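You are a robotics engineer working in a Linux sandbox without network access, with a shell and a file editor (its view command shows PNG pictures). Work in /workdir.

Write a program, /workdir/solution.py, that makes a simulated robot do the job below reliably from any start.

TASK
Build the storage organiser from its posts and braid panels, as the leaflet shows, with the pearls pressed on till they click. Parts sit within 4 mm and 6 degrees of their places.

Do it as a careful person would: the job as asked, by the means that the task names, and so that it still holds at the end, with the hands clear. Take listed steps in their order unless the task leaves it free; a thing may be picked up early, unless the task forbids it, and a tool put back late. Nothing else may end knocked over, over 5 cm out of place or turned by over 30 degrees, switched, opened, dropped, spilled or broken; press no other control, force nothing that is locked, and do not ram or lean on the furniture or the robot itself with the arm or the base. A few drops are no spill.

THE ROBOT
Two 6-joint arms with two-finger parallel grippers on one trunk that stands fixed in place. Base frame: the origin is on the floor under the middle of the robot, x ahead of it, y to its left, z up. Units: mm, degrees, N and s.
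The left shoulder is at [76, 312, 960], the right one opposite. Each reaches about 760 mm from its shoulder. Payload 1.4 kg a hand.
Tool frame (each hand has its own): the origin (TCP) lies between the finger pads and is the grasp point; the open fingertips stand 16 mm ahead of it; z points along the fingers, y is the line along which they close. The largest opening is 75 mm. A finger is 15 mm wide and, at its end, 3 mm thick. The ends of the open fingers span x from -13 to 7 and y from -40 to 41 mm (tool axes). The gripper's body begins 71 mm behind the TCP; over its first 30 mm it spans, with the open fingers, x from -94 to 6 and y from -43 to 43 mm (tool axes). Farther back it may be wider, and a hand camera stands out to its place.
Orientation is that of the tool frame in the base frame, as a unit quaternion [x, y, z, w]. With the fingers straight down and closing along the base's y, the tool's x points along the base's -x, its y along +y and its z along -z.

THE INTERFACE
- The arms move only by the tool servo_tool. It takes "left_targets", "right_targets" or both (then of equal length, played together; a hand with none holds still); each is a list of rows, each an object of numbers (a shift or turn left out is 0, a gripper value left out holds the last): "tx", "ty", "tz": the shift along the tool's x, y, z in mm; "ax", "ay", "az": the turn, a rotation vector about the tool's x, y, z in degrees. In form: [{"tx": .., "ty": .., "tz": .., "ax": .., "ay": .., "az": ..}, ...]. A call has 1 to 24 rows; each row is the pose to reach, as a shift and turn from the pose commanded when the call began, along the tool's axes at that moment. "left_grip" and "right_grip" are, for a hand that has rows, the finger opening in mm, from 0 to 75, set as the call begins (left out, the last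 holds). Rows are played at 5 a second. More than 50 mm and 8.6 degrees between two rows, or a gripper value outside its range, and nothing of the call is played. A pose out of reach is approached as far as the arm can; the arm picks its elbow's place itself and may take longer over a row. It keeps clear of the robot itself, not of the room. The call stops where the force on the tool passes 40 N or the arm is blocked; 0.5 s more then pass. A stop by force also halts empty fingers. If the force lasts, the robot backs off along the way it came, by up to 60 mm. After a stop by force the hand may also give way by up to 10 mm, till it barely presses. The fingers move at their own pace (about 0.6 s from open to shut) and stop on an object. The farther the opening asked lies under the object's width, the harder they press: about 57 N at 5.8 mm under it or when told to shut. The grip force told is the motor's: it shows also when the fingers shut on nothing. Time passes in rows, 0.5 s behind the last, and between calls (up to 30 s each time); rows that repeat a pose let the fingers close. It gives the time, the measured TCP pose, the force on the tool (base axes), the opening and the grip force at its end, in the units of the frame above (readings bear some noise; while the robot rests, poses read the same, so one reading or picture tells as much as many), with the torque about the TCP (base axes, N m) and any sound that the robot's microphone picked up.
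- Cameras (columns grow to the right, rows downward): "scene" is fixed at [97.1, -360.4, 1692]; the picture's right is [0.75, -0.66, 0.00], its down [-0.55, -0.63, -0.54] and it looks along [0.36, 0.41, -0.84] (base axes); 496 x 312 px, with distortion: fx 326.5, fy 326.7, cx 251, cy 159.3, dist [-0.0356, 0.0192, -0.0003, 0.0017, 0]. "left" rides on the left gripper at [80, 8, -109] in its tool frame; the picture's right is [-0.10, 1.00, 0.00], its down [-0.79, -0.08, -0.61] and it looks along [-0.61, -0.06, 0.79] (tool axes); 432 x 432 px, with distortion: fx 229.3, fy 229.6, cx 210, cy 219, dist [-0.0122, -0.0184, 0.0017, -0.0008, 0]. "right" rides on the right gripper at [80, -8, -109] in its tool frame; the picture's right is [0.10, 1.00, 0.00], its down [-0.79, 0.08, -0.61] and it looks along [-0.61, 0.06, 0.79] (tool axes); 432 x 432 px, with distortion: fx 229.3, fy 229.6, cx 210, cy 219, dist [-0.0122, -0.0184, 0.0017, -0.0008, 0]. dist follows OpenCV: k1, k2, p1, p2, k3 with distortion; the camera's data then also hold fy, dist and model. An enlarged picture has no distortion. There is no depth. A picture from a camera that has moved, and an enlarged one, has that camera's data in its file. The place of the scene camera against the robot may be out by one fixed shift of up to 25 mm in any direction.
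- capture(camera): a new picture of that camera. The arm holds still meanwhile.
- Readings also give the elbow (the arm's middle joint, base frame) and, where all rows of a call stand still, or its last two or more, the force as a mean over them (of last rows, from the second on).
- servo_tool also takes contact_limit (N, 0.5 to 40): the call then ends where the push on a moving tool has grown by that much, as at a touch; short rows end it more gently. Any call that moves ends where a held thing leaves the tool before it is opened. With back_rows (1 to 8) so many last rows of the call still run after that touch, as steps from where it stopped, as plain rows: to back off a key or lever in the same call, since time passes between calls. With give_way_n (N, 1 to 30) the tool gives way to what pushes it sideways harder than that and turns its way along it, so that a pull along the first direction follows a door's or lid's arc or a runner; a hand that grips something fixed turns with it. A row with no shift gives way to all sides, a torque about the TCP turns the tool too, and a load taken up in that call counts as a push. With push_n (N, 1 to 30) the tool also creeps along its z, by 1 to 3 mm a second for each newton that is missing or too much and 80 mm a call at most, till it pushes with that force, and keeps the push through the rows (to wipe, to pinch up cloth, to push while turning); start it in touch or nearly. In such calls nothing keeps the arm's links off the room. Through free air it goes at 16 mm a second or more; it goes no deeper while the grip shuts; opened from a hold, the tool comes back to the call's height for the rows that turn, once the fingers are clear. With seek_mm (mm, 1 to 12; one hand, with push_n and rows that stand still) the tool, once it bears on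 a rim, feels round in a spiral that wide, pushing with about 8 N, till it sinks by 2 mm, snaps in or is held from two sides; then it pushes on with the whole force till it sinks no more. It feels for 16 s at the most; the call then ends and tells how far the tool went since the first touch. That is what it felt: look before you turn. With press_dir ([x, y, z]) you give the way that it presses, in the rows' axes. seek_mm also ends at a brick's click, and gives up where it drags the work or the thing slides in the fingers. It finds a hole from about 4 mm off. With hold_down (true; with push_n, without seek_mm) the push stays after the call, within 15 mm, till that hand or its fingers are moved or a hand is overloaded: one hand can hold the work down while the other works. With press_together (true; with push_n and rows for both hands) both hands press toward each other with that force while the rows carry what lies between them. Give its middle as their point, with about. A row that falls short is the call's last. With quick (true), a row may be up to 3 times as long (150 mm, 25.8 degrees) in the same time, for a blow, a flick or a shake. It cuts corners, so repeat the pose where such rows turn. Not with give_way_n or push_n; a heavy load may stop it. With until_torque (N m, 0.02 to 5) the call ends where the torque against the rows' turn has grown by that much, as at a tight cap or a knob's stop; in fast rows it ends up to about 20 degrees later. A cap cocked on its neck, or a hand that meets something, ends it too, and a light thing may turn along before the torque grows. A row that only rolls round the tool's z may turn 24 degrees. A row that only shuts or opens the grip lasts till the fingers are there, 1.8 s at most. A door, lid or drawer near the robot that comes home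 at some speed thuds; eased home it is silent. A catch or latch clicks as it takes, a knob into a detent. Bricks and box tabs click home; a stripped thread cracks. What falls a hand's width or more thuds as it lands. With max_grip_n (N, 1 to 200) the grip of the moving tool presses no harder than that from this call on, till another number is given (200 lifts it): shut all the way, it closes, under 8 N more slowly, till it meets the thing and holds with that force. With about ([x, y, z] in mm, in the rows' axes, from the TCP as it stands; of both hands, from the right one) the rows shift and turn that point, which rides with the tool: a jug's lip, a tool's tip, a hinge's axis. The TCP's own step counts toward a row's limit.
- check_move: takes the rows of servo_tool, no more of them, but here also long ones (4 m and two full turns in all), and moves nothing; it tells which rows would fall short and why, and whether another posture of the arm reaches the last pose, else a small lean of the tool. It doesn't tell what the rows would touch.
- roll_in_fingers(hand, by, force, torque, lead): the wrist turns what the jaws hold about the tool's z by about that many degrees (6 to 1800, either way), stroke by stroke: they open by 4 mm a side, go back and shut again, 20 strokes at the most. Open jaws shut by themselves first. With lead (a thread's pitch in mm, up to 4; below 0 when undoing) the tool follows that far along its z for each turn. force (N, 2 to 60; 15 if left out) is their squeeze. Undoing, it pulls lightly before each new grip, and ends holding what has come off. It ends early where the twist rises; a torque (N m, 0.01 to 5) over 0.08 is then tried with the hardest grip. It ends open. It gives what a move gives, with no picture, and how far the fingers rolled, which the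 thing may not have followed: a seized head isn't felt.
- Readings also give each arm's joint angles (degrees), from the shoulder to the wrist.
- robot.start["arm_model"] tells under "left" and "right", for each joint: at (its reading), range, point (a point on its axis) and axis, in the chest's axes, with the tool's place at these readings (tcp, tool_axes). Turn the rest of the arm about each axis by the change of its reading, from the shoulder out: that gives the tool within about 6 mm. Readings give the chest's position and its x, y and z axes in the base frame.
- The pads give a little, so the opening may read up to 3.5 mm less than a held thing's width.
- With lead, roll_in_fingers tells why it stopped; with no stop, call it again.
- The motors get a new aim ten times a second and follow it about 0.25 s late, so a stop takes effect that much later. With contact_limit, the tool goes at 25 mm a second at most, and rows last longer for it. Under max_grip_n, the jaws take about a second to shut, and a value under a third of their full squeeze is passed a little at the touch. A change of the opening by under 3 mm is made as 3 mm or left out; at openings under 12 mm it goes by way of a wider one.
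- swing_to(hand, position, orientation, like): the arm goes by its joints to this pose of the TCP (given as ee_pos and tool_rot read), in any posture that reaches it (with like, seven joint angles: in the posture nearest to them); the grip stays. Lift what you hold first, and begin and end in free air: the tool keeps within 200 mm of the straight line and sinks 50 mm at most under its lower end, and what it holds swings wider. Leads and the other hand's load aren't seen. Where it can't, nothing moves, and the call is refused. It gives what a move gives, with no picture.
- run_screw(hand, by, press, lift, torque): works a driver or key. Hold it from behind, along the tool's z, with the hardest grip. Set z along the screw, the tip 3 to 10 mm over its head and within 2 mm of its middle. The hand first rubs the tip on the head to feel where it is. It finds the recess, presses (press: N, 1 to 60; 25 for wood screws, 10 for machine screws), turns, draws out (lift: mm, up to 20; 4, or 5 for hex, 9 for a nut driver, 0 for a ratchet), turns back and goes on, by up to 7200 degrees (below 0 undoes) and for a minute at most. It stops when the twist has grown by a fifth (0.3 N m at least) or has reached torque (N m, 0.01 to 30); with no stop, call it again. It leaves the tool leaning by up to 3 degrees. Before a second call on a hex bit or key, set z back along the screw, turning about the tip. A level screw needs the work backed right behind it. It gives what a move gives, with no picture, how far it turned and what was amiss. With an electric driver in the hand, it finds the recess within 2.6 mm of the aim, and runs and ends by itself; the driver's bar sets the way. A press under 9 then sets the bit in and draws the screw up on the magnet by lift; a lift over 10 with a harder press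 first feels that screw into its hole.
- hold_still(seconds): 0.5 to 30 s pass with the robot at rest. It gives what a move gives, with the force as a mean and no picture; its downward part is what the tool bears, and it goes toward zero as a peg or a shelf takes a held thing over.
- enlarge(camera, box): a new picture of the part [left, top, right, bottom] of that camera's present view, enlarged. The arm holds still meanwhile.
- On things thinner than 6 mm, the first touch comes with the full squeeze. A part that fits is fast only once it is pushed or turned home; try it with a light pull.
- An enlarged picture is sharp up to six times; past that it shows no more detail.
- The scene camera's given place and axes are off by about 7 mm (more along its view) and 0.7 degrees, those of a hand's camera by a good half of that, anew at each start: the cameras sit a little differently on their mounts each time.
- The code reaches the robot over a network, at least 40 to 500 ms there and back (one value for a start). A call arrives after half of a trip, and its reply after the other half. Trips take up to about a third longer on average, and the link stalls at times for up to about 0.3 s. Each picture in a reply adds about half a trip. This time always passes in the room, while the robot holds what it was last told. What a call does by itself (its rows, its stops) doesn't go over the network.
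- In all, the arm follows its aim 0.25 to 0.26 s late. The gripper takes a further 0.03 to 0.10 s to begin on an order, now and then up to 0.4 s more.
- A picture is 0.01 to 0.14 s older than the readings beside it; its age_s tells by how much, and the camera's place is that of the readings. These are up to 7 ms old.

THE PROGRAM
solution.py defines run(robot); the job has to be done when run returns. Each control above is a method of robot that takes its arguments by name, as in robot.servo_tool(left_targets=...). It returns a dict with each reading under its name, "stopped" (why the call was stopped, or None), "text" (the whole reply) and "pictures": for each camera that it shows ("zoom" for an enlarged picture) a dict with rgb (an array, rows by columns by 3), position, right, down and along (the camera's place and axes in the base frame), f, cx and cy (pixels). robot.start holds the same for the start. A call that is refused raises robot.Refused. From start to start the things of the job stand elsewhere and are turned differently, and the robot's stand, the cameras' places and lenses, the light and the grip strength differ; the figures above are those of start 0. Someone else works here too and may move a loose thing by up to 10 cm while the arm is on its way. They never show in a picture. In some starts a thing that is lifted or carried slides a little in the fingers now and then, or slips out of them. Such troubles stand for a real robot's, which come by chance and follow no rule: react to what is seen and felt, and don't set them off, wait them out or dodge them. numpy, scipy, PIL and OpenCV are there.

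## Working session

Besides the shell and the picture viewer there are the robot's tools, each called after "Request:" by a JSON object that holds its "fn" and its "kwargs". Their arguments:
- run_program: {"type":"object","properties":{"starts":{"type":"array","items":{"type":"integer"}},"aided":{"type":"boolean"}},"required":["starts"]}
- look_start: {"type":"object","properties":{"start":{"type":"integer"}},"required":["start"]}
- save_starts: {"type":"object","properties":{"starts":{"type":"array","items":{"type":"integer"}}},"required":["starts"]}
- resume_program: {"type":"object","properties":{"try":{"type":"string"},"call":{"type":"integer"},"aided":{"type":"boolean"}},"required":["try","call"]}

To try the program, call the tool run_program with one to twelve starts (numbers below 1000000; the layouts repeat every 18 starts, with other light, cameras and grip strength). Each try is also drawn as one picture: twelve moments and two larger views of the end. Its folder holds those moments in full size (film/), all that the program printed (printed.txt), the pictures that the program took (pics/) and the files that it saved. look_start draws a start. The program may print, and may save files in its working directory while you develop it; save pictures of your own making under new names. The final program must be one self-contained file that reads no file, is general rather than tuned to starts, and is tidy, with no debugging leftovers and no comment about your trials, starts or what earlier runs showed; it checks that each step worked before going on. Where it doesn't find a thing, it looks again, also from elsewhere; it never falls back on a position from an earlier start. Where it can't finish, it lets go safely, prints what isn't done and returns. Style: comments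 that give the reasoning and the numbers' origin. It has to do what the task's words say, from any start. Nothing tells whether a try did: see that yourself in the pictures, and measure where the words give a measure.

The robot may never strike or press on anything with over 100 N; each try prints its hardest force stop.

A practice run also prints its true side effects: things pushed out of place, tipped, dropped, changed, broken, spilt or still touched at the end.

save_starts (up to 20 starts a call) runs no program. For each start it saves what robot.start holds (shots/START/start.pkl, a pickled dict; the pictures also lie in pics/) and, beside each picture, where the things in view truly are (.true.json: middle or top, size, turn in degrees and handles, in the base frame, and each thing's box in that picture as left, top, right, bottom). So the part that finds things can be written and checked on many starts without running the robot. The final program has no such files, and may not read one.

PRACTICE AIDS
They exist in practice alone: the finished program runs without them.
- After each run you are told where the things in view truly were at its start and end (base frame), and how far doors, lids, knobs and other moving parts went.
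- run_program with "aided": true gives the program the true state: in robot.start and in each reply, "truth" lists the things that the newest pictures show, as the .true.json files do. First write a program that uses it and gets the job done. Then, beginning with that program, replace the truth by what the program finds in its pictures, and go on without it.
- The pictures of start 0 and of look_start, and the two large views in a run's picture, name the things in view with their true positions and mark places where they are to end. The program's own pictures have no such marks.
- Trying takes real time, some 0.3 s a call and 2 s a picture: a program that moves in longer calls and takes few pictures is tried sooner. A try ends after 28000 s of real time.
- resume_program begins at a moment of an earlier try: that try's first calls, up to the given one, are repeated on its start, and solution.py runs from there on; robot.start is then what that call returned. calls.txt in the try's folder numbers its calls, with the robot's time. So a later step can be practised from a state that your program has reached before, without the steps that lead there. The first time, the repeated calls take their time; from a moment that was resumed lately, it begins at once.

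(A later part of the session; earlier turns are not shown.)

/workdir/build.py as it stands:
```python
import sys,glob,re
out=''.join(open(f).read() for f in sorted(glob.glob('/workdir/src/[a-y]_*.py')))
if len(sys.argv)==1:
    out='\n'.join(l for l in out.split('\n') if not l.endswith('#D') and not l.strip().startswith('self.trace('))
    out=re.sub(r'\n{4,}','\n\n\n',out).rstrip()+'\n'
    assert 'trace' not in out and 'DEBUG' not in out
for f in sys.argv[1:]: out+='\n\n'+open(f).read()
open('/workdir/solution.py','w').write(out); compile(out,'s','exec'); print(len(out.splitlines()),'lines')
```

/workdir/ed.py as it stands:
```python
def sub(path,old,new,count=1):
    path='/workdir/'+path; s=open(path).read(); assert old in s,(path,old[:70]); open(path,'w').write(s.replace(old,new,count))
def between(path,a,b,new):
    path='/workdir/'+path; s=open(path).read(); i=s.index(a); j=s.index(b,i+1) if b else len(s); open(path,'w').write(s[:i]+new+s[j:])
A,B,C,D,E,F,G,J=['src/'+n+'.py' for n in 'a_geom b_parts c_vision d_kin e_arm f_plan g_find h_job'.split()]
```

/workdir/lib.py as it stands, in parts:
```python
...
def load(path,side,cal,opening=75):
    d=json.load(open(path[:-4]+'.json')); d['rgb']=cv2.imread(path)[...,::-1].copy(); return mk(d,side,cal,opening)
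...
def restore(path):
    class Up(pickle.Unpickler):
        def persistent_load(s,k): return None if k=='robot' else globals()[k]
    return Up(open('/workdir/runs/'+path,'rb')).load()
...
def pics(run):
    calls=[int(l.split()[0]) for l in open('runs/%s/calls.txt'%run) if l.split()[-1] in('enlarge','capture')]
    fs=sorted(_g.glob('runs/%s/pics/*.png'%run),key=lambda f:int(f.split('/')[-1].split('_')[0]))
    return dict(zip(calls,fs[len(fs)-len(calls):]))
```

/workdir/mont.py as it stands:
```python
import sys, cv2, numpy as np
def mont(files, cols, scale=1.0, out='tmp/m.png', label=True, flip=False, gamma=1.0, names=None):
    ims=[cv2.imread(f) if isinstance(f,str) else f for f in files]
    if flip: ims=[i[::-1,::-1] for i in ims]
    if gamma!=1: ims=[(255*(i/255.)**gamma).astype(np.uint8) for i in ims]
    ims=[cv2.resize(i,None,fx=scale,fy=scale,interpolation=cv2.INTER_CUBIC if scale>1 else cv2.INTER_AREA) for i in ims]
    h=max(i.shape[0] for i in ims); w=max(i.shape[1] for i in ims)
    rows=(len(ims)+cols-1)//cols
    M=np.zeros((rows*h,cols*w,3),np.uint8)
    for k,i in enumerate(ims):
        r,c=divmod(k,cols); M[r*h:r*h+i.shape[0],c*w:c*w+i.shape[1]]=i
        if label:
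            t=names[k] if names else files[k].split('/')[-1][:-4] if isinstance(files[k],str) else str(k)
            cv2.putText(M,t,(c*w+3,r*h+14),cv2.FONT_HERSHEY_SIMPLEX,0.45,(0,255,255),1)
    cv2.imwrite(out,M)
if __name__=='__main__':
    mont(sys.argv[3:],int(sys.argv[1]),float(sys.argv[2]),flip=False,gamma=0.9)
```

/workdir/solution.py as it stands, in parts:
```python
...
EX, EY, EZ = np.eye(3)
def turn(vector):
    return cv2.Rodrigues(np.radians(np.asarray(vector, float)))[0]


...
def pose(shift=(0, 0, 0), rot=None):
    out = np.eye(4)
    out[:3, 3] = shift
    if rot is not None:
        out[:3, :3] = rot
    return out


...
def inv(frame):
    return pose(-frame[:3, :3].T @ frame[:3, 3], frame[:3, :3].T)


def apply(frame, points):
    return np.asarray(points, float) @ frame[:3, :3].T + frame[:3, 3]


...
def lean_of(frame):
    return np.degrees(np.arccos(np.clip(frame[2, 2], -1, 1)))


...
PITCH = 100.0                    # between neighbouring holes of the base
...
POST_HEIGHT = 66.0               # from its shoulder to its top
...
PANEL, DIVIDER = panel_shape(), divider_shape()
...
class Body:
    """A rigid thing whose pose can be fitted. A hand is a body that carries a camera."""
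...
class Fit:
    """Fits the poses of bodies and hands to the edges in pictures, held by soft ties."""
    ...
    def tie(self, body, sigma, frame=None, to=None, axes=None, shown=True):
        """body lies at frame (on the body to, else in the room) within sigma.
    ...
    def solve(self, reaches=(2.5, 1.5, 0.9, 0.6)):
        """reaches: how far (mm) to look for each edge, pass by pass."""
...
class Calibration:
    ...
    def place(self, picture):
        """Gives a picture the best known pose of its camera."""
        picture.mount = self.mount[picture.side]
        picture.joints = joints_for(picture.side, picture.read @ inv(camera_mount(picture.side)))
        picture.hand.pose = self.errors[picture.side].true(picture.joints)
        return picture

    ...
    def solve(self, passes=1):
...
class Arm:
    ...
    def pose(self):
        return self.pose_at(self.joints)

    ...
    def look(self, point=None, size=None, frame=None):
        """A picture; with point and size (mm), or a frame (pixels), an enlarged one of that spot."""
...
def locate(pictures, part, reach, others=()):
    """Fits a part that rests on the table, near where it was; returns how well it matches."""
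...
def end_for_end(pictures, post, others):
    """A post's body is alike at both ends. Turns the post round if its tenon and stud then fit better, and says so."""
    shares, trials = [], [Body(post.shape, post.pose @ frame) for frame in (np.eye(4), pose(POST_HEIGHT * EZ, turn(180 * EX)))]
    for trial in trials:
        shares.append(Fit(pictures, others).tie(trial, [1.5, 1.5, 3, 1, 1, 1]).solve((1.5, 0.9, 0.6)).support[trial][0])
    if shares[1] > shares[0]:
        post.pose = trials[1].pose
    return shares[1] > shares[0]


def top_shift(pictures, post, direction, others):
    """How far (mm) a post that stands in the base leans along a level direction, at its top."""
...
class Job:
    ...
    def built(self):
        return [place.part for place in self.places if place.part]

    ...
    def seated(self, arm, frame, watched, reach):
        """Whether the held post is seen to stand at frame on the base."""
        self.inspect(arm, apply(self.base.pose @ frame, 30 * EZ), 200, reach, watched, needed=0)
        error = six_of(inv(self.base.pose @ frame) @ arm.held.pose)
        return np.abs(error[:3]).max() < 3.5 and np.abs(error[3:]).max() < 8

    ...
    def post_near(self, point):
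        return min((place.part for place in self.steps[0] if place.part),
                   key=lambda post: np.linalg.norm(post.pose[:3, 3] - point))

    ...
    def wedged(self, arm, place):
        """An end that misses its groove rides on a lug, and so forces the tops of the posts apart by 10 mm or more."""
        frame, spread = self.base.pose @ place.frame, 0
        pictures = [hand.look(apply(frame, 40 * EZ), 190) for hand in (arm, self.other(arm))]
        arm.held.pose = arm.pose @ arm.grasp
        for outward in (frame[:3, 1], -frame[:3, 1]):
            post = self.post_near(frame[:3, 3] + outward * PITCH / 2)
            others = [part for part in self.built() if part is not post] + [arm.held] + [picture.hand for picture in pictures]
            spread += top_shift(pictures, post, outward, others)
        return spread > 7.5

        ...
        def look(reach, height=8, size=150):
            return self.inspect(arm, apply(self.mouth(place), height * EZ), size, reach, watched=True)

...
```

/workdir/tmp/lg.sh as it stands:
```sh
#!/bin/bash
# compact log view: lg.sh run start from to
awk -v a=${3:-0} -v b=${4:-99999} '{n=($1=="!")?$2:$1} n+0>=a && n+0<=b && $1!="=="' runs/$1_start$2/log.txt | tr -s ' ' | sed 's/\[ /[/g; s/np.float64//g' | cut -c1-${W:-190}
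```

Request:
{"fn": "resume_program", "kwargs": {"try": "040_start79", "call": 507}}

```text
start 79: the program ran to its end; ended at 1178 s after 64 calls; force stops 0; side effects: none; picture: runs/043_start79/film.png
truly, at the start (base frame, mm): organiser base middle [400.0, -50.0, 757.0], turned -90.0 degrees; corner post middle [340.0, 109.0, 792.0], turned 13.0 degrees; corner post middle [573.0, 341.0, 751.0], turned 111.0 degrees; dark post middle [318.0, 178.0, 788.0], turned 119.0 degrees; dark post middle [411.0, 338.0, 788.0], turned -4.0 degrees; corner post middle [565.0, 239.0, 783.0], turned 129.0 degrees; corner post middle [246.0, 226.0, 792.0], turned -122.0 degrees; braid panel middle [480.0, -260.0, 780.0], turned -90.0 degrees; braid panel middle [415.0, -385.0, 780.0], turned -90.0 degrees; braid panel middle [350.0, -260.0, 780.0], turned -90.0 degrees; braid panel middle [285.0, -385.0, 780.0], turned -90.0 degrees; braid panel middle [350.0, -385.0, 780.0], turned -90.0 degrees; braid panel middle [415.0, -260.0, 780.0], turned -90.0 degrees; handle divider middle [480.0, -385.0, 803.0], turned -90.0 degrees; pearl finial middle [514.0, 191.0, 761.0], turned -7.0 degrees; pearl finial middle [277.0, 306.0, 761.0], turned -117.0 degrees
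truly, at the end (base frame, mm): organiser base middle [400.0, -49.0, 757.0], turned -91.0 degrees; corner post middle [351.0, 51.0, 796.0], turned -1.0 degrees; corner post middle [449.0, -150.0, 796.0], turned 90.0 degrees; dark post middle [450.0, -50.0, 792.0], turned 89.0 degrees; dark post middle [350.0, -48.0, 792.0], turned -1.0 degrees; corner post middle [451.0, 50.0, 796.0], turned 91.0 degrees; corner post middle [349.0, -148.0, 796.0], turned 1.0 degrees; braid panel middle [350.0, -98.0, 796.0], turned -90.0 degrees; braid panel middle [350.0, 1.0, 796.0], turned -91.0 degrees; braid panel middle [449.0, -100.0, 796.0], turned -91.0 degrees; braid panel middle [450.0, -1.0, 796.0], turned 89.0 degrees; braid panel middle [401.0, 51.0, 796.0], turned -2.0 degrees; braid panel middle [399.0, -149.0, 796.0], turned 178.0 degrees; handle divider middle [400.0, -49.0, 819.0], turned -1.0 degrees; pearl finial middle [426.0, 356.0, 764.0], turned 35.0 degrees; pearl finial middle [337.0, 358.0, 764.0], turned 155.0 degrees
enough 1
```

Request:
{"fn": "resume_program", "kwargs": {"try": "040_start76", "call": 177}}

```text
start 76: the program ran to its end; ended at 440 s after 42 calls; force stops 0; side effects: none; picture: runs/044_start76/film.png
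truly, at the start (base frame, mm): organiser base middle [500.0, 100.0, 757.0], turned -90.0 degrees; corner post middle [386.0, 199.0, 792.0], turned 54.0 degrees; corner post middle [371.0, 458.0, 792.0], turned 79.0 degrees; dark post middle [367.0, 503.0, 788.0], turned -141.0 degrees; dark post middle [698.0, 459.0, 751.0], turned 113.0 degrees; corner post middle [672.0, 388.0, 751.0], turned -140.0 degrees; corner post middle [482.0, 487.0, 792.0], turned 49.0 degrees; braid panel middle [580.0, -110.0, 780.0], turned -90.0 degrees; braid panel middle [515.0, -235.0, 780.0], turned -90.0 degrees; braid panel middle [450.0, -110.0, 780.0], turned -90.0 degrees; braid panel middle [385.0, -235.0, 780.0], turned -90.0 degrees; braid panel middle [450.0, -235.0, 780.0], turned -90.0 degrees; braid panel middle [515.0, -110.0, 780.0], turned -90.0 degrees; handle divider middle [580.0, -235.0, 803.0], turned -90.0 degrees; pearl finial middle [302.0, 329.0, 761.0], turned -178.0 degrees; pearl finial middle [399.0, 267.0, 761.0], turned -122.0 degrees
truly, at the end (base frame, mm): organiser base middle [366.0, 74.0, 757.0], turned -88.0 degrees; corner post middle [371.0, 458.0, 792.0], turned 79.0 degrees; dark post middle [316.0, 72.0, 792.0], turned 2.0 degrees; dark post middle [698.0, 459.0, 751.0], turned 113.0 degrees; corner post middle [672.0, 388.0, 751.0], turned -140.0 degrees; corner post middle [420.0, -23.0, 796.0], turned 1.0 degrees; braid panel middle [580.0, -110.0, 780.0], turned -90.0 degrees; braid panel middle [515.0, -235.0, 780.0], turned -90.0 degrees; braid panel middle [450.0, -110.0, 780.0], turned -90.0 degrees; braid panel middle [385.0, -235.0, 780.0], turned -90.0 degrees; braid panel middle [450.0, -235.0, 780.0], turned -90.0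 degrees; braid panel middle [515.0, -110.0, 780.0], turned -90.0 degrees; handle divider middle [580.0, -235.0, 803.0], turned -90.0 degrees; pearl finial middle [439.0, 515.0, 761.0], turned 115.0 degrees; pearl finial middle [607.0, 180.0, 761.0], turned 161.0 degrees; black work board middle [455.0, 100.0, 752.0], turned -90.0 degrees
enough 1
```

```bash
cd /workdir; W=170 tmp/lg.sh 043 79; echo; W=170 tmp/lg.sh 044 76
```

```text
 507 PLAN green panel [421. -259. 781.] 1 right insert_panel cost 1 tilt 17 skew 0 [0. -100.] 6
 513 refind 0.82 193 [-1.7 0.1 -4. -0.4 2.1 0.5]
 516 took green panel 5.5 [0.4 0.7 1.1 -0.2 -0.1 0.2]
 523 inspect 0.89 920 0.74 203 [-0.7 0. -1.5 -0.3 0.3 0.1] [-0.6 -0.4 3.3 0.4 -0. 0.8]
 526 inspect 0.88 713 0.75 206 [0.7 -1. 0.4 -0. -0. -0. ] [0.2 -0.2 0.3 0.1 0. -0.4]
 531 inspect 0.88 633 0.81 185 [0.1 0.2 0.5 0. -0.2 -0.1] [0.1 -0.1 -0.5 -0.3 -0.2 0. ]
 531 panel [0.1 0.4 0.1 0.3] [-3.6 -4.5] [-7.2 -7.5] [-7.9 -8.7]
 532 panel home [-66.6 -66.5] [-0.7 -0.6 4.6]
 534 spread 1.39
 537 PLAN divider [486. -384. 802.] 0 right insert_panel cost 0 tilt 18 skew 0 [0. 0.] 6
 543 refind 0.75 173 [0.6 -1.1 0. -0.1 -0.7 -0.9]
 546 took divider 5.3 [-0. -0.8 1.3 0.2 -0. -0.4]
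 556 inspect 0.87 1409 0.74 204 [-0.6 1.3 0.1 0.1 -0.1 0.2] [0.1 0.1 1.6 -0.5 -0.1 0.2]
 560 inspect 0.90 1052 0.87 205 [0.3 -1.2 -0.1 0. 0. -0.2] [-0. 0. 0.1 -0. 0. -0.1]
 565 inspect 0.87 965 0.79 196 [0.5 -0.2 0.8 0.1 -0.1 -0.1] [0. -0.1 0. -0. 0. 0. ]
 565 panel [-0.1 0.3 -0.1 0.4] [-3.4 -2.9] [-8.6 -8.3] [-9.6 -9.3]
 566 panel home [-67.4 -67.1] [-0.4 0.7 5. ]
 568 spread 1.46

 177 PLAN light post [667. 394. 753.] 90 left insert_post cost 36 tilt 45 skew 12 [-50. 100.] 22
 181 refind 0.83 238 [1.5 -2.9 -11. -1. -0.5 -0.6]
 181 TROUBLE the light post lies the other way round
 195 found [] []
 195 found [] []
 195 PLAN light post [484. 487. 792.] 0 left insert_post cost 0 tilt 19 skew 0 [50. -100.] 22
 198 refind 0.93 269 [0.3 1.2 0.4 0.4 -0.9 0.5]
 201 took light post 21.3 [-0.2 -1.3 -0. 0. 0.1 0.3]
 206 inspect 1.00 38 0.88 188 [-1.7 1.9 -0.5 -0.5 -0.3 1.7] [3.7 0.2 -3.1 0.5 -2.4 0.5]
 208 inspect 1.00 13 0.92 107 [0. 0.2 -0. 0. 0. 0. ] [-1.1 0.4 1.9 0.1 -0. -0.1]
 215 post [-29.2 1.4] [0.7 3.3 -2.9] [1. 3.3 0.8] 3.6 [1.5 3.6 0.8] side [0.1 1.4 1.5] down [0.4 -0.4 3.6] 3.3 up [-0.7 -1. 7.8] home [0.4 -1.2 10.8] 7.5
 217 inspect 1.00 28 0.91 157 [0.2 0.7 -0.4 -0. 0. 0.1] [-0.4 -0.2 -1.5 -0. 0.6 -0.1]
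 217 seated [-0.8 0.5 -0.1 0.1 0.6 -0.7]
```

```bash
cd /workdir; cp -r src tmp/src_ctx13; python3 build.py; python3 tmp/unused.py; python3 -c "import ast;ast.parse(open('solution.py').read())"; awk 'length>130' solution.py | wc -l; grep -nE "trace|DEBUG|#D|open\(|pickle" solution.py | head; cp solution.py tmp/plain_045.py; sed -n '/    def insert_panel/,/self.fitted/p' solution.py | tail -26
```

```text
2650 lines
unused def run
long lines [(1378, 127), (2193, 126)]
0
            self.find_base([hand.look() for hand in self.arms])
            look(9, 30, 190)
        if min(arm.room(tool(height)) for height in (8, -POST_HEIGHT)) < -1.5:
            raise Trouble("as it sits in the fingers, the %s does not reach its place" % place.kind)
        for attempt in range(7):
            arm.poise(tool(0), apply(arm.grasp, ends), 6, 1)
            look(3)
            if np.abs(arm.misses(tool(0), apply(arm.grasp, ends))[:, :2]).max() > 0.6:
                arm.poise(tool(0), apply(arm.grasp, ends), 6, 0.6)
            arm.play([arm.command + arm.dip(self.mouth(place)[:3, 3], heights().min() + 3.5)] * 3)
            if heights().max() < -0.5:
                arm.line(tool(-8), 2, rest=1)
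                look(3)
            if heights().max() < -4:
                arm.line(tool(-POST_HEIGHT - 1.5), 7, rest=2)
                if attempt > 3 or not self.wedged(arm, place):      # after four tries it is the look that is doubted
                    break
            arm.line(shifted(arm.pose, (14 - heights().min()) * EZ), 5)
        else:
            raise Trouble("the %s does not go into its grooves" % place.kind)
        if heights().max() > 3 - POST_HEIGHT:
            look(9, -25, 190)
            arm.line(tool(-POST_HEIGHT - 3), 7, rest=2)
        if heights().max() > 8 - POST_HEIGHT:
            raise Trouble("the %s sticks in its grooves" % place.kind)
        self.fitted(arm, place, yaw)
```

```bash
cd /workdir; python3 - <<'E'
from ed import *
sub(G,'''    shares, trials = [], [Body(post.shape, post.pose @ frame) for frame in (np.eye(4), pose(POST_HEIGHT * EZ, turn(180 * EX)))]
    for trial in trials:
        shares.append(Fit(pictures, others).tie(trial, [1.5, 1.5, 3, 1, 1, 1]).solve((1.5, 0.9, 0.6)).support[trial][0])
''','''    trials = [Body(post.shape, frame) for frame in (post.pose, post.pose @ pose(POST_HEIGHT * EZ, turn(180 * EX)))]
    shares = [Fit(pictures, others).tie(trial, [1.5, 1.5, 3, 1, 1, 1]).solve((1.5, 0.9, 0.6)).support[trial][0]
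              for trial in trials]
''')
sub(J,'''        arm.held.pose = arm.pose @ arm.grasp
        for outward in (frame[:3, 1], -frame[:3, 1]):
            post = self.post_near(frame[:3, 3] + outward * PITCH / 2)
            others = [part for part in self.built() if part is not post] + [arm.held] + [picture.hand for picture in pictures]
            spread += top_shift(pictures, post, outward, others)
''','''        arm.held.pose = arm.pose @ arm.grasp
        bodies = self.built() + [arm.held] + [picture.hand for picture in pictures]
        for outward in (frame[:3, 1], -frame[:3, 1]):
            post = self.post_near(frame[:3, 3] + outward * PITCH / 2)
            spread += top_shift(pictures, post, outward, [body for body in bodies if body is not post])
''')
E
python3 build.py; python3 tmp/unused.py; cp solution.py tmp/plain_045.py
cat > tmp/t1.py <<'E'
import sys; sys.path.insert(0,'/workdir')
from lib import *
job=restore('040_start76/state177.pkl'); PIC=pics('040_start76')
part=min(job.loose,key=lambda p:np.linalg.norm(apply(p.pose,p.shape.centre)-(667,394,753)))
pic=load(PIC[181],1,job.calibration,45); o=job.bodies(part); locate([pic],part,12,o)
print(end_for_end([pic],part,o),end_for_end([pic],part,o),lean_of(part.pose))
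job=restore('040_start79/state507.pkl'); place=[p for p in job.steps[2] if not p.part][0]; PIC=pics('040_start79')
job.right.look=lambda *a: load(PIC[534],-1,job.calibration,5.5); job.left.look=lambda *a: load(PIC[535],1,job.calibration,75)
job.right.held=Body(PANEL,np.eye(4)); job.right.grasp=inv(job.right.pose)@job.base.pose@place.frame
print(job.wedged(job.right,place))
E
timeout 60 python3 tmp/t1.py
```

```text
2650 lines
unused def run
long lines []
True False 89.77960462365668
True
```

Request:
{"fn": "run_program", "kwargs": {"starts": [84,85,86,87,88,89,90,91,92,93,94,97]}}

```text
start 84: the program ran to its end; ended at 1320 s after 734 calls; force stops 0; side effects: none; picture: runs/045_start84/film.png
truly, at the start (base frame, mm): organiser base middle [500.0, 50.0, 757.0], turned -90.0 degrees; corner post middle [448.0, 244.0, 792.0], turned 61.0 degrees; corner post middle [662.0, 355.0, 783.0], turned -102.0 degrees; dark post middle [318.0, 127.0, 788.0], turned -78.0 degrees; dark post middle [582.0, 450.0, 788.0], turned -173.0 degrees; corner post middle [437.0, 348.0, 792.0], turned 12.0 degrees; corner post middle [425.0, 430.0, 792.0], turned -178.0 degrees; braid panel middle [580.0, -160.0, 780.0], turned -90.0 degrees; braid panel middle [515.0, -285.0, 780.0], turned -90.0 degrees; braid panel middle [450.0, -160.0, 780.0], turned -90.0 degrees; braid panel middle [385.0, -285.0, 780.0], turned -90.0 degrees; braid panel middle [450.0, -285.0, 780.0], turned -90.0 degrees; braid panel middle [515.0, -160.0, 780.0], turned -90.0 degrees; handle divider middle [580.0, -285.0, 803.0], turned -90.0 degrees; pearl finial middle [372.0, 370.0, 761.0], turned -35.0 degrees; pearl finial middle [371.0, 158.0, 761.0], turned 80.0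 degrees
truly, at the end (base frame, mm): organiser base middle [358.0, 23.0, 757.0], turned -88.0 degrees; corner post middle [404.0, 124.0, 796.0], turned 2.0 degrees; corner post middle [412.0, -76.0, 796.0], turned -178.0 degrees; dark post middle [308.0, 21.0, 792.0], turned -88.0 degrees; dark post middle [408.0, 24.0, 792.0], turned -178.0 degrees; corner post middle [304.0, 121.0, 796.0], turned -88.0 degrees; corner post middle [311.0, -79.0, 796.0], turned 92.0 degrees; braid panel middle [309.0, -29.0, 796.0], turned -88.0 degrees; braid panel middle [306.0, 70.0, 796.0], turned -88.0 degrees; braid panel middle [410.0, -25.0, 796.0], turned -88.0 degrees; braid panel middle [407.0, 73.0, 796.0], turned -88.0 degrees; braid panel middle [354.0, 122.0, 796.0], turned -178.0 degrees; braid panel middle [361.0, -78.0, 796.0], turned -178.0 degrees; handle divider middle [358.0, 22.0, 819.0], turned 2.0 degrees; pearl finial middle [311.0, -79.0, 846.0], turned -178.0 degrees; pearl finial middle [412.0, -76.0, 846.0], turned 31.0 degrees
all parts are fitted

start 85: the program ran to its end; ended at 1277 s after 708 calls; force stops 0; side effects: none; picture: runs/045_start85/film.png
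truly, at the start (base frame, mm): organiser base middle [500.0, 50.0, 757.0], turned -90.0 degrees; corner post middle [531.0, 446.0, 792.0], turned 150.0 degrees; corner post middle [358.0, 446.0, 792.0], turned -16.0 degrees; dark post middle [326.0, 228.0, 788.0], turned -106.0 degrees; dark post middle [336.0, 127.0, 788.0], turned 113.0 degrees; corner post middle [427.0, 250.0, 792.0], turned 126.0 degrees; corner post middle [635.0, 348.0, 783.0], turned 28.0 degrees; braid panel middle [580.0, -160.0, 780.0], turned -90.0 degrees; braid panel middle [515.0, -285.0, 780.0], turned -90.0 degrees; braid panel middle [450.0, -160.0, 780.0], turned -90.0 degrees; braid panel middle [385.0, -285.0, 780.0], turned -90.0 degrees; braid panel middle [450.0, -285.0, 780.0], turned -90.0 degrees; braid panel middle [515.0, -160.0, 780.0], turned -90.0 degrees; handle divider middle [580.0, -285.0, 803.0], turned -90.0 degrees; pearl finial middle [267.0, 105.0, 755.0], turned 66.0 degrees; pearl finial middle [343.0, 347.0, 761.0], turned -55.0 degrees
truly, at the end (base frame, mm): organiser base middle [368.0, 24.0, 757.0], turned -89.0 degrees; corner post middle [417.0, 125.0, 796.0], turned 92.0 degrees; corner post middle [317.0, 124.0, 796.0], turned -179.0 degrees; dark post middle [418.0, 25.0, 792.0], turned -179.0 degrees; dark post middle [318.0, 24.0, 792.0], turned 90.0 degrees; corner post middle [319.0, -76.0, 796.0], turned 1.0 degrees; corner post middle [419.0, -75.0, 796.0], turned 1.0 degrees; braid panel middle [318.0, -26.0, 796.0], turned -90.0 degrees; braid panel middle [317.0, 73.0, 796.0], turned -90.0 degrees; braid panel middle [418.0, -25.0, 796.0], turned -89.0 degrees; braid panel middle [418.0, 74.0, 796.0], turned -90.0 degrees; braid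 panel middle [367.0, 124.0, 796.0], turned -179.0 degrees; braid panel middle [369.0, -76.0, 796.0], turned -180.0 degrees; handle divider middle [367.0, 24.0, 819.0], turned 1.0 degrees; pearl finial middle [319.0, -76.0, 846.0], turned 150.0 degrees; pearl finial middle [317.0, 124.0, 846.0], turned 27.0 degrees
all parts are fitted

start 86: the program ran to its end; ended at 1282 s after 693 calls; force stops 0; side effects: none; picture: runs/045_start86/film.png
truly, at the start (base frame, mm): organiser base middle [500.0, -50.0, 757.0], turned -90.0 degrees; corner post middle [314.0, 201.0, 792.0], turned 127.0 degrees; corner post middle [630.0, 262.0, 783.0], turned -23.0 degrees; dark post middle [534.0, 313.0, 788.0], turned 122.0 degrees; dark post middle [606.0, -6.0, 788.0], turned 98.0 degrees; corner post middle [381.0, 180.0, 792.0], turned 37.0 degrees; corner post middle [346.0, 110.0, 792.0], turned 65.0 degrees; braid panel middle [580.0, -260.0, 780.0], turned -90.0 degrees; braid panel middle [515.0, -385.0, 780.0], turned -90.0 degrees; braid panel middle [450.0, -260.0, 780.0], turned -90.0 degrees; braid panel middle [385.0, -385.0, 780.0], turned -90.0 degrees; braid panel middle [450.0, -385.0, 780.0], turned -90.0 degrees; braid panel middle [515.0, -260.0, 780.0], turned -90.0 degrees; handle divider middle [580.0, -385.0, 803.0], turned -90.0 degrees; pearl finial middle [328.0, 317.0, 761.0], turned -154.0 degrees; pearl finial middle [496.0, 356.0, 761.0], turned 94.0 degrees
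truly, at the end (base frame, mm): organiser base middle [366.0, -17.0, 757.0], turned -90.0 degrees; corner post middle [317.0, -117.0, 796.0], turned 0.0 degrees; corner post middle [417.0, -116.0, 796.0], turned -89.0 degrees; dark post middle [416.0, -16.0, 792.0], turned 90.0 degrees; dark post middle [316.0, -17.0, 792.0], turned 90.0 degrees; corner post middle [415.0, 84.0, 796.0], turned 2.0 degrees; corner post middle [316.0, 83.0, 796.0], turned 0.0 degrees; braid panel middle [316.0, -68.0, 796.0], turned -90.0 degrees; braid panel middle [316.0, 33.0, 796.0], turned -90.0 degrees; braid panel middle [416.0, -66.0, 796.0], turned -89.0 degrees; braid panel middle [415.0, 33.0, 796.0], turned -90.0 degrees; braid panel middle [365.0, 83.0, 796.0], turned -180.0 degrees; braid panel middle [367.0, -117.0, 796.0], turned -179.0 degrees; handle divider middle [365.0, -17.0, 819.0], turned 1.0 degrees; pearl finial middle [316.0, 83.0, 846.0], turned -28.0 degrees; pearl finial middle [415.0, 84.0, 846.0], turned -62.0 degrees
all parts are fitted

start 87: the program ran to its end; ended at 1366 s after 700 calls; force stops 0; side effects: none; picture: runs/045_start87/film.png
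truly, at the start (base frame, mm): organiser base middle [550.0, 0.0, 757.0], turned -90.0 degrees; corner post middle [691.0, 250.0, 783.0], turned -116.0 degrees; corner post middle [497.0, 374.0, 792.0], turned -48.0 degrees; dark post middle [395.0, 151.0, 788.0], turned -117.0 degrees; dark post middle [494.0, 263.0, 788.0], turned -66.0 degrees; corner post middle [688.0, 311.0, 783.0], turned 172.0 degrees; corner post middle [377.0, 199.0, 792.0], turned 27.0 degrees; braid panel middle [630.0, -210.0, 780.0], turned -90.0 degrees; braid panel middle [565.0, -335.0, 780.0], turned -90.0 degrees; braid panel middle [500.0, -210.0, 780.0], turned -90.0 degrees; braid panel middle [435.0, -335.0, 780.0], turned -90.0 degrees; braid panel middle [500.0, -335.0, 780.0], turned -90.0 degrees; braid panel middle [565.0, -210.0, 780.0], turned -90.0 degrees; handle divider middle [630.0, -335.0, 803.0], turned -90.0 degrees; pearl finial middle [585.0, 385.0, 761.0], turned -136.0 degrees; pearl finial middle [418.0, 53.0, 761.0], turned 104.0 degrees
truly, at the end (base frame, mm): organiser base middle [419.0, 8.0, 757.0], turned -88.0 degrees; corner post middle [472.0, -91.0, 796.0], turned -178.0 degrees; corner post middle [372.0, -94.0, 796.0], turned -88.0 degrees; dark post middle [369.0, 6.0, 792.0], turned -178.0 degrees; dark post middle [469.0, 9.0, 792.0], turned -88.0 degrees; corner post middle [466.0, 109.0, 796.0], turned 93.0 degrees; corner post middle [366.0, 106.0, 796.0], turned 2.0 degrees; braid panel middle [370.0, -44.0, 796.0], turned -88.0 degrees; braid panel middle [368.0, 55.0, 796.0], turned 91.0 degrees; braid panel middle [471.0, -41.0, 796.0], turned -88.0 degrees; braid panel middle [467.0, 58.0, 796.0], turned 92.0 degrees; braid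 panel middle [416.0, 108.0, 796.0], turned 2.0 degrees; braid panel middle [422.0, -93.0, 796.0], turned -178.0 degrees; handle divider middle [418.0, 7.0, 819.0], turned 1.0 degrees; pearl finial middle [466.0, 109.0, 846.0], turned -64.0 degrees; pearl finial middle [366.0, 106.0, 846.0], turned 1.0 degrees
all parts are fitted

start 88: the program ran to its end; ended at 609 s after 305 calls; force stops 0; side effects: none; picture: runs/045_start88/film.png
truly, at the start (base frame, mm): organiser base middle [500.0, 50.0, 757.0], turned -90.0 degrees; corner post middle [570.0, 420.0, 792.0], turned 162.0 degrees; corner post middle [450.0, 209.0, 792.0], turned -127.0 degrees; dark post middle [675.0, 341.0, 779.0], turned -21.0 degrees; dark post middle [306.0, 360.0, 788.0], turned 148.0 degrees; corner post middle [340.0, 408.0, 792.0], turned -42.0 degrees; corner post middle [425.0, 396.0, 792.0], turned -33.0 degrees; braid panel middle [580.0, -160.0, 780.0], turned -90.0 degrees; braid panel middle [515.0, -285.0, 780.0], turned -90.0 degrees; braid panel middle [450.0, -160.0, 780.0], turned -90.0 degrees; braid panel middle [385.0, -285.0, 780.0], turned -90.0 degrees; braid panel middle [450.0, -285.0, 780.0], turned -90.0 degrees; braid panel middle [515.0, -160.0, 780.0], turned -90.0 degrees; handle divider middle [580.0, -285.0, 803.0], turned -90.0 degrees; pearl finial middle [346.0, 115.0, 761.0], turned 63.0 degrees; pearl finial middle [252.0, 311.0, 752.0], turned 155.0 degrees
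truly, at the end (base frame, mm): organiser base middle [500.0, 50.0, 757.0], turned -90.0 degrees; corner post middle [570.0, 420.0, 792.0], turned 162.0 degrees; dark post middle [675.0, 341.0, 779.0], turned -21.0 degrees; dark post middle [306.0, 360.0, 788.0], turned 148.0 degrees; corner post middle [340.0, 408.0, 792.0], turned -42.0 degrees; corner post middle [425.0, 396.0, 792.0], turned -33.0 degrees; braid panel middle [580.0, -160.0, 780.0], turned -90.0 degrees; braid panel middle [515.0, -285.0, 780.0], turned -90.0 degrees; braid panel middle [450.0, -160.0, 780.0], turned -90.0 degrees; braid panel middle [385.0, -285.0, 780.0], turned -90.0 degrees; braid panel middle [450.0, -285.0, 780.0], turned -90.0 degrees; braid panel middle [515.0, -160.0, 780.0], turned -90.0 degrees; handle divider middle [580.0, -285.0, 803.0], turned -90.0 degrees; pearl finial middle [252.0, 311.0, 752.0], turned 155.0 degrees; pearl finial middle [631.0, 299.0, 758.0], turned 93.0 degrees; pearl finial middle [415.0, 283.0, 761.0], turned 142.0 degrees
stopped: not to be found: pearl
not in place: light post, dark post, light post, light post, dark post, light post, red panel, red panel, red panel, red panel, green panel, green panel, divider, pearl, pearl, pearl, pearl

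start 89: the program ran to its end; ended at 1483 s after 724 calls; force stops 0; side effects: none; picture: runs/045_start89/film.png
truly, at the start (base frame, mm): organiser base middle [500.0, 50.0, 757.0], turned -90.0 degrees; corner post middle [661.0, 290.0, 783.0], turned -12.0 degrees; corner post middle [385.0, 157.0, 792.0], turned -143.0 degrees; dark post middle [379.0, 265.0, 788.0], turned 38.0 degrees; dark post middle [321.0, 362.0, 788.0], turned 12.0 degrees; corner post middle [494.0, 411.0, 792.0], turned -138.0 degrees; corner post middle [316.0, 314.0, 792.0], turned -137.0 degrees; braid panel middle [580.0, -160.0, 780.0], turned -90.0 degrees; braid panel middle [515.0, -285.0, 780.0], turned -90.0 degrees; braid panel middle [450.0, -160.0, 780.0], turned -90.0 degrees; braid panel middle [385.0, -285.0, 780.0], turned -90.0 degrees; braid panel middle [450.0, -285.0, 780.0], turned -90.0 degrees; braid panel middle [515.0, -160.0, 780.0], turned -90.0 degrees; handle divider middle [580.0, -285.0, 803.0], turned -90.0 degrees; pearl finial middle [567.0, 448.0, 761.0], turned 57.0 degrees; pearl finial middle [457.0, 240.0, 761.0], turned -32.0 degrees
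truly, at the end (base frame, mm): organiser base middle [361.0, 26.0, 757.0], turned -91.0 degrees; corner post middle [409.0, -75.0, 796.0], turned -91.0 degrees; corner post middle [413.0, 125.0, 796.0], turned 89.0 degrees; dark post middle [311.0, 28.0, 792.0], turned -1.0 degrees; dark post middle [411.0, 25.0, 792.0], turned 179.0 degrees; corner post middle [309.0, -73.0, 796.0], turned 89.0 degrees; corner post middle [313.0, 127.0, 796.0], turned 89.0 degrees; braid panel middle [309.0, -22.0, 796.0], turned -91.0 degrees; braid panel middle [312.0, 77.0, 796.0], turned -91.0 degrees; braid panel middle [409.0, -24.0, 796.0], turned -91.0 degrees; braid panel middle [412.0, 75.0, 796.0], turned -91.0 degrees; braid panel middle [362.0, 126.0, 796.0], turned 179.0 degrees; braid panel middle [359.0, -73.0, 796.0], turned 179.0 degrees; handle divider middle [360.0, 26.0, 819.0], turned -1.0 degrees; pearl finial middle [413.0, 125.0, 846.0], turned -131.0 degrees; pearl finial middle [309.0, -73.0, 846.0], turned 18.0 degrees
all parts are fitted

start 90: the program ran to its end; ended at 1209 s after 665 calls; force stops 0; side effects: none; picture: runs/045_start90/film.png
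truly, at the start (base frame, mm): organiser base middle [500.0, 0.0, 757.0], turned -90.0 degrees; corner post middle [550.0, 411.0, 792.0], turned 36.0 degrees; corner post middle [649.0, 318.0, 783.0], turned -103.0 degrees; dark post middle [426.0, 285.0, 788.0], turned -13.0 degrees; dark post middle [504.0, 392.0, 788.0], turned -25.0 degrees; corner post middle [331.0, 265.0, 792.0], turned 146.0 degrees; corner post middle [611.0, 387.0, 792.0], turned 40.0 degrees; braid panel middle [580.0, -210.0, 780.0], turned -90.0 degrees; braid panel middle [515.0, -335.0, 780.0], turned -90.0 degrees; braid panel middle [450.0, -210.0, 780.0], turned -90.0 degrees; braid panel middle [385.0, -335.0, 780.0], turned -90.0 degrees; braid panel middle [450.0, -335.0, 780.0], turned -90.0 degrees; braid panel middle [515.0, -210.0, 780.0], turned -90.0 degrees; handle divider middle [580.0, -335.0, 803.0], turned -90.0 degrees; pearl finial middle [441.0, 429.0, 761.0], turned 15.0 degrees; pearl finial middle [501.0, 347.0, 761.0], turned 123.0 degrees
truly, at the end (base frame, mm): organiser base middle [366.0, 18.0, 757.0], turned -90.0 degrees; corner post middle [316.0, -82.0, 796.0], turned -90.0 degrees; corner post middle [416.0, -82.0, 796.0], turned -180.0 degrees; dark post middle [416.0, 18.0, 792.0], turned -90.0 degrees; dark post middle [316.0, 18.0, 792.0], turned -90.0 degrees; corner post middle [316.0, 118.0, 796.0], turned -1.0 degrees; corner post middle [416.0, 118.0, 796.0], turned 1.0 degrees; braid panel middle [316.0, -31.0, 796.0], turned -90.0 degrees; braid panel middle [316.0, 68.0, 796.0], turned 90.0 degrees; braid panel middle [415.0, -32.0, 796.0], turned -90.0 degrees; braid panel middle [415.0, 67.0, 796.0], turned -90.0 degrees; braid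 panel middle [367.0, 118.0, 796.0], turned 180.0 degrees; braid panel middle [366.0, -82.0, 796.0], turned 180.0 degrees; handle divider middle [365.0, 17.0, 819.0], turned 0.0 degrees; pearl finial middle [416.0, 118.0, 846.0], turned -62.0 degrees; pearl finial middle [316.0, 118.0, 846.0], turned -60.0 degrees
all parts are fitted

start 91: the program ran to its end; ended at 1378 s after 695 calls; force stops 0; side effects: none; picture: runs/045_start91/film.png
truly, at the start (base frame, mm): organiser base middle [500.0, 100.0, 757.0], turned -90.0 degrees; corner post middle [635.0, 345.0, 783.0], turned 62.0 degrees; corner post middle [329.0, 387.0, 792.0], turned -52.0 degrees; dark post middle [660.0, 395.0, 779.0], turned 23.0 degrees; dark post middle [369.0, 255.0, 788.0], turned -157.0 degrees; corner post middle [395.0, 417.0, 792.0], turned -24.0 degrees; corner post middle [355.0, 477.0, 792.0], turned 177.0 degrees; braid panel middle [580.0, -110.0, 780.0], turned -90.0 degrees; braid panel middle [515.0, -235.0, 780.0], turned -90.0 degrees; braid panel middle [450.0, -110.0, 780.0], turned -90.0 degrees; braid panel middle [385.0, -235.0, 780.0], turned -90.0 degrees; braid panel middle [450.0, -235.0, 780.0], turned -90.0 degrees; braid panel middle [515.0, -110.0, 780.0], turned -90.0 degrees; handle divider middle [580.0, -235.0, 803.0], turned -90.0 degrees; pearl finial middle [317.0, 319.0, 761.0], turned 75.0 degrees; pearl finial middle [458.0, 387.0, 761.0], turned -177.0 degrees
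truly, at the end (base frame, mm): organiser base middle [365.0, 75.0, 757.0], turned -89.0 degrees; corner post middle [416.0, -25.0, 796.0], turned 1.0 degrees; corner post middle [314.0, 174.0, 796.0], turned 180.0 degrees; dark post middle [315.0, 74.0, 792.0], turned 1.0 degrees; dark post middle [415.0, 75.0, 792.0], turned -179.0 degrees; corner post middle [414.0, 175.0, 796.0], turned -88.0 degrees; corner post middle [316.0, -26.0, 796.0], turned 91.0 degrees; braid panel middle [316.0, 24.0, 796.0], turned -90.0 degrees; braid panel middle [315.0, 123.0, 796.0], turned 91.0 degrees; braid panel middle [416.0, 25.0, 796.0], turned -89.0 degrees; braid panel middle [414.0, 124.0, 796.0], turned -89.0 degrees; braid panel middle [367.0, -26.0, 796.0], turned -180.0 degrees; braid panel middle [364.0, 174.0, 796.0], turned -179.0 degrees; handle divider middle [365.0, 74.0, 819.0], turned 1.0 degrees; pearl finial middle [414.0, 175.0, 846.0], turned 34.0 degrees; pearl finial middle [314.0, 174.0, 846.0], turned 89.0 degrees
all parts are fitted

start 92: the program ran to its end; ended at 1377 s after 685 calls; force stops 0; side effects: none; picture: runs/045_start92/film.png
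truly, at the start (base frame, mm): organiser base middle [550.0, 0.0, 757.0], turned -90.0 degrees; corner post middle [495.0, 336.0, 792.0], turned -43.0 degrees; corner post middle [598.0, 406.0, 792.0], turned -11.0 degrees; dark post middle [489.0, 159.0, 788.0], turned -137.0 degrees; dark post middle [392.0, 205.0, 788.0], turned -178.0 degrees; corner post middle [474.0, 235.0, 792.0], turned -45.0 degrees; corner post middle [353.0, 165.0, 792.0], turned -109.0 degrees; braid panel middle [630.0, -210.0, 780.0], turned -90.0 degrees; braid panel middle [565.0, -335.0, 780.0], turned -90.0 degrees; braid panel middle [500.0, -210.0, 780.0], turned -90.0 degrees; braid panel middle [435.0, -335.0, 780.0], turned -90.0 degrees; braid panel middle [500.0, -335.0, 780.0], turned -90.0 degrees; braid panel middle [565.0, -210.0, 780.0], turned -90.0 degrees; handle divider middle [630.0, -335.0, 803.0], turned -90.0 degrees; pearl finial middle [358.0, 303.0, 761.0], turned -14.0 degrees; pearl finial middle [400.0, 289.0, 761.0], turned 8.0 degrees
truly, at the end (base frame, mm): organiser base middle [411.0, 1.0, 757.0], turned -89.0 degrees; corner post middle [362.0, -99.0, 796.0], turned -89.0 degrees; corner post middle [460.0, 102.0, 796.0], turned -87.0 degrees; dark post middle [361.0, 1.0, 792.0], turned 91.0 degrees; dark post middle [461.0, 1.0, 792.0], turned -179.0 degrees; corner post middle [360.0, 101.0, 796.0], turned -89.0 degrees; corner post middle [462.0, -98.0, 796.0], turned 91.0 degrees; braid panel middle [362.0, -48.0, 796.0], turned -90.0 degrees; braid panel middle [361.0, 50.0, 796.0], turned 90.0 degrees; braid panel middle [461.0, -48.0, 796.0], turned -89.0 degrees; braid panel middle [460.0, 51.0, 796.0], turned -90.0 degrees; braid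 panel middle [410.0, 101.0, 796.0], turned 180.0 degrees; braid panel middle [412.0, -99.0, 796.0], turned -180.0 degrees; handle divider middle [411.0, 0.0, 819.0], turned 0.0 degrees; pearl finial middle [460.0, 102.0, 846.0], turned -87.0 degrees; pearl finial middle [362.0, -99.0, 846.0], turned -2.0 degrees
all parts are fitted

start 93: the program ran to its end; ended at 1511 s after 796 calls; force stops 0; side effects: none; picture: runs/045_start93/film.png
truly, at the start (base frame, mm): organiser base middle [550.0, 100.0, 757.0], turned -90.0 degrees; corner post middle [699.0, 406.0, 783.0], turned -164.0 degrees; corner post middle [542.0, 481.0, 792.0], turned 158.0 degrees; dark post middle [378.0, 310.0, 788.0], turned -105.0 degrees; dark post middle [454.0, 321.0, 788.0], turned -81.0 degrees; corner post middle [405.0, 503.0, 792.0], turned -71.0 degrees; corner post middle [505.0, 359.0, 792.0], turned 12.0 degrees; braid panel middle [630.0, -110.0, 780.0], turned -90.0 degrees; braid panel middle [565.0, -235.0, 780.0], turned -90.0 degrees; braid panel middle [500.0, -110.0, 780.0], turned -90.0 degrees; braid panel middle [435.0, -235.0, 780.0], turned -90.0 degrees; braid panel middle [500.0, -235.0, 780.0], turned -90.0 degrees; braid panel middle [565.0, -110.0, 780.0], turned -90.0 degrees; handle divider middle [630.0, -235.0, 803.0], turned -90.0 degrees; pearl finial middle [412.0, 455.0, 761.0], turned 151.0 degrees; pearl finial middle [465.0, 484.0, 761.0], turned -101.0 degrees
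truly, at the end (base frame, mm): organiser base middle [412.0, 71.0, 757.0], turned -90.0 degrees; corner post middle [462.0, -30.0, 796.0], turned 180.0 degrees; corner post middle [462.0, 171.0, 796.0], turned 90.0 degrees; dark post middle [462.0, 70.0, 792.0], turned -180.0 degrees; dark post middle [362.0, 70.0, 792.0], turned -90.0 degrees; corner post middle [362.0, 171.0, 796.0], turned -90.0 degrees; corner post middle [362.0, -29.0, 796.0], turned 89.0 degrees; braid panel middle [362.0, 20.0, 796.0], turned -90.0 degrees; braid panel middle [363.0, 120.0, 796.0], turned -90.0 degrees; braid panel middle [462.0, 120.0, 796.0], turned -90.0 degrees; braid panel middle [462.0, 20.0, 796.0], turned -89.0 degrees; braid panel middle [412.0, -30.0, 796.0], turned 180.0 degrees; braid panel middle [412.0, 171.0, 796.0], turned -180.0 degrees; handle divider middle [412.0, 70.0, 819.0], turned 0.0 degrees; pearl finial middle [462.0, 171.0, 846.0], turned 63.0 degrees; pearl finial middle [362.0, -29.0, 846.0], turned 85.0 degrees
all parts are fitted

start 94: the program ran to its end; ended at 2012 s after 907 calls; force stops 1, the hardest at 50 N; side effects: none; picture: runs/045_start94/film.png
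truly, at the start (base frame, mm): organiser base middle [500.0, 100.0, 757.0], turned -90.0 degrees; corner post middle [386.0, 199.0, 792.0], turned 54.0 degrees; corner post middle [371.0, 458.0, 792.0], turned 79.0 degrees; dark post middle [367.0, 503.0, 788.0], turned -141.0 degrees; dark post middle [698.0, 459.0, 751.0], turned 113.0 degrees; corner post middle [672.0, 388.0, 751.0], turned -140.0 degrees; corner post middle [482.0, 487.0, 792.0], turned 49.0 degrees; braid panel middle [580.0, -110.0, 780.0], turned -90.0 degrees; braid panel middle [515.0, -235.0, 780.0], turned -90.0 degrees; braid panel middle [450.0, -110.0, 780.0], turned -90.0 degrees; braid panel middle [385.0, -235.0, 780.0], turned -90.0 degrees; braid panel middle [450.0, -235.0, 780.0], turned -90.0 degrees; braid panel middle [515.0, -110.0, 780.0], turned -90.0 degrees; handle divider middle [580.0, -235.0, 803.0], turned -90.0 degrees; pearl finial middle [302.0, 329.0, 761.0], turned -178.0 degrees; pearl finial middle [399.0, 267.0, 761.0], turned -122.0 degrees
truly, at the end (base frame, mm): organiser base middle [392.0, 225.0, 757.0], turned -93.0 degrees; corner post middle [447.0, 322.0, 796.0], turned -93.0 degrees; corner post middle [371.0, 458.0, 792.0], turned 79.0 degrees; dark post middle [341.0, 189.0, 776.0], turned -2.0 degrees; dark post middle [698.0, 459.0, 751.0], turned 113.0 degrees; corner post middle [366.0, 280.0, 776.0], turned -95.0 degrees; corner post middle [419.0, 310.0, 776.0], turned -32.0 degrees; braid panel middle [580.0, -110.0, 780.0], turned -90.0 degrees; braid panel middle [515.0, -235.0, 780.0], turned -90.0 degrees; braid panel middle [450.0, -110.0, 780.0], turned -90.0 degrees; braid panel middle [385.0, -235.0, 780.0], turned -90.0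 degrees; braid panel middle [450.0, -235.0, 780.0], turned -90.0 degrees; braid panel middle [515.0, -110.0, 780.0], turned -90.0 degrees; handle divider middle [580.0, -235.0, 803.0], turned -90.0 degrees; pearl finial middle [396.0, 372.0, 764.0], turned 126.0 degrees; pearl finial middle [461.0, 375.0, 761.0], turned 43.0 degrees
stopped: the base or the held part is not as expected
not in place: light post, dark post, light post, light post, red panel, red panel, red panel, red panel, green panel, green panel, divider, pearl, pearl, pearl, pearl

start 97: the program ran to its end; ended at 1743 s after 841 calls; force stops 0; side effects: none; picture: runs/045_start97/film.png
truly, at the start (base frame, mm): organiser base middle [400.0, -50.0, 757.0], turned -90.0 degrees; corner post middle [340.0, 109.0, 792.0], turned 13.0 degrees; corner post middle [573.0, 341.0, 751.0], turned 111.0 degrees; dark post middle [318.0, 178.0, 788.0], turned 119.0 degrees; dark post middle [411.0, 338.0, 788.0], turned -4.0 degrees; corner post middle [565.0, 239.0, 783.0], turned 129.0 degrees; corner post middle [246.0, 226.0, 792.0], turned -122.0 degrees; braid panel middle [480.0, -260.0, 780.0], turned -90.0 degrees; braid panel middle [415.0, -385.0, 780.0], turned -90.0 degrees; braid panel middle [350.0, -260.0, 780.0], turned -90.0 degrees; braid panel middle [285.0, -385.0, 780.0], turned -90.0 degrees; braid panel middle [350.0, -385.0, 780.0], turned -90.0 degrees; braid panel middle [415.0, -260.0, 780.0], turned -90.0 degrees; handle divider middle [480.0, -385.0, 803.0], turned -90.0 degrees; pearl finial middle [514.0, 191.0, 761.0], turned -7.0 degrees; pearl finial middle [277.0, 306.0, 761.0], turned -117.0 degrees
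truly, at the end (base frame, mm): organiser base middle [401.0, -49.0, 757.0], turned -91.0 degrees; corner post middle [353.0, 52.0, 796.0], turned -1.0 degrees; corner post middle [450.0, -150.0, 796.0], turned 89.0 degrees; dark post middle [451.0, -50.0, 792.0], turned 89.0 degrees; dark post middle [351.0, -48.0, 792.0], turned -1.0 degrees; corner post middle [453.0, 51.0, 796.0], turned 90.0 degrees; corner post middle [350.0, -148.0, 796.0], turned -91.0 degrees; braid panel middle [350.0, -97.0, 796.0], turned -91.0 degrees; braid panel middle [352.0, 1.0, 796.0], turned -91.0 degrees; braid panel middle [451.0, -100.0, 796.0], turned -91.0 degrees; braid panel middle [451.0, 0.0, 796.0], turned 89.0 degrees; braid panel middle [403.0, 51.0, 796.0], turned -2.0 degrees; braid panel middle [399.0, -149.0, 796.0], turned 179.0 degrees; handle divider middle [401.0, -50.0, 819.0], turned 179.0 degrees; pearl finial middle [453.0, 51.0, 846.0], turned -133.0 degrees; pearl finial middle [450.0, -150.0, 846.0], turned 2.0 degrees
all parts are fitted
```

```bash
cd /workdir; ls runs/045_start94/film runs/045_start88/film | tr '\n' ' '; cat runs/045_start94/printed.txt | head
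```

```text
runs/045_start88/film: 00_0s.png 01_23s.png 02_40s.png 03_63s.png 04_86s.png 05_151s.png 06_206s.png 07_271s.png 08_338s.png 09_424s.png 10_503s.png 11_609s.png  runs/045_start94/film: 00_0s.png 01_48s.png 02_111s.png 03_190s.png 04_264s.png 05_429s.png 06_607s.png 07_961s.png 08_1155s.png 09_1425s.png 10_1665s.png 11_2012s.png stopped: the base or the held part is not as expected
not in place: light post, dark post, light post, light post, red panel, red panel, red panel, red panel, green panel, green panel, divider, pearl, pearl, pearl, pearl
```

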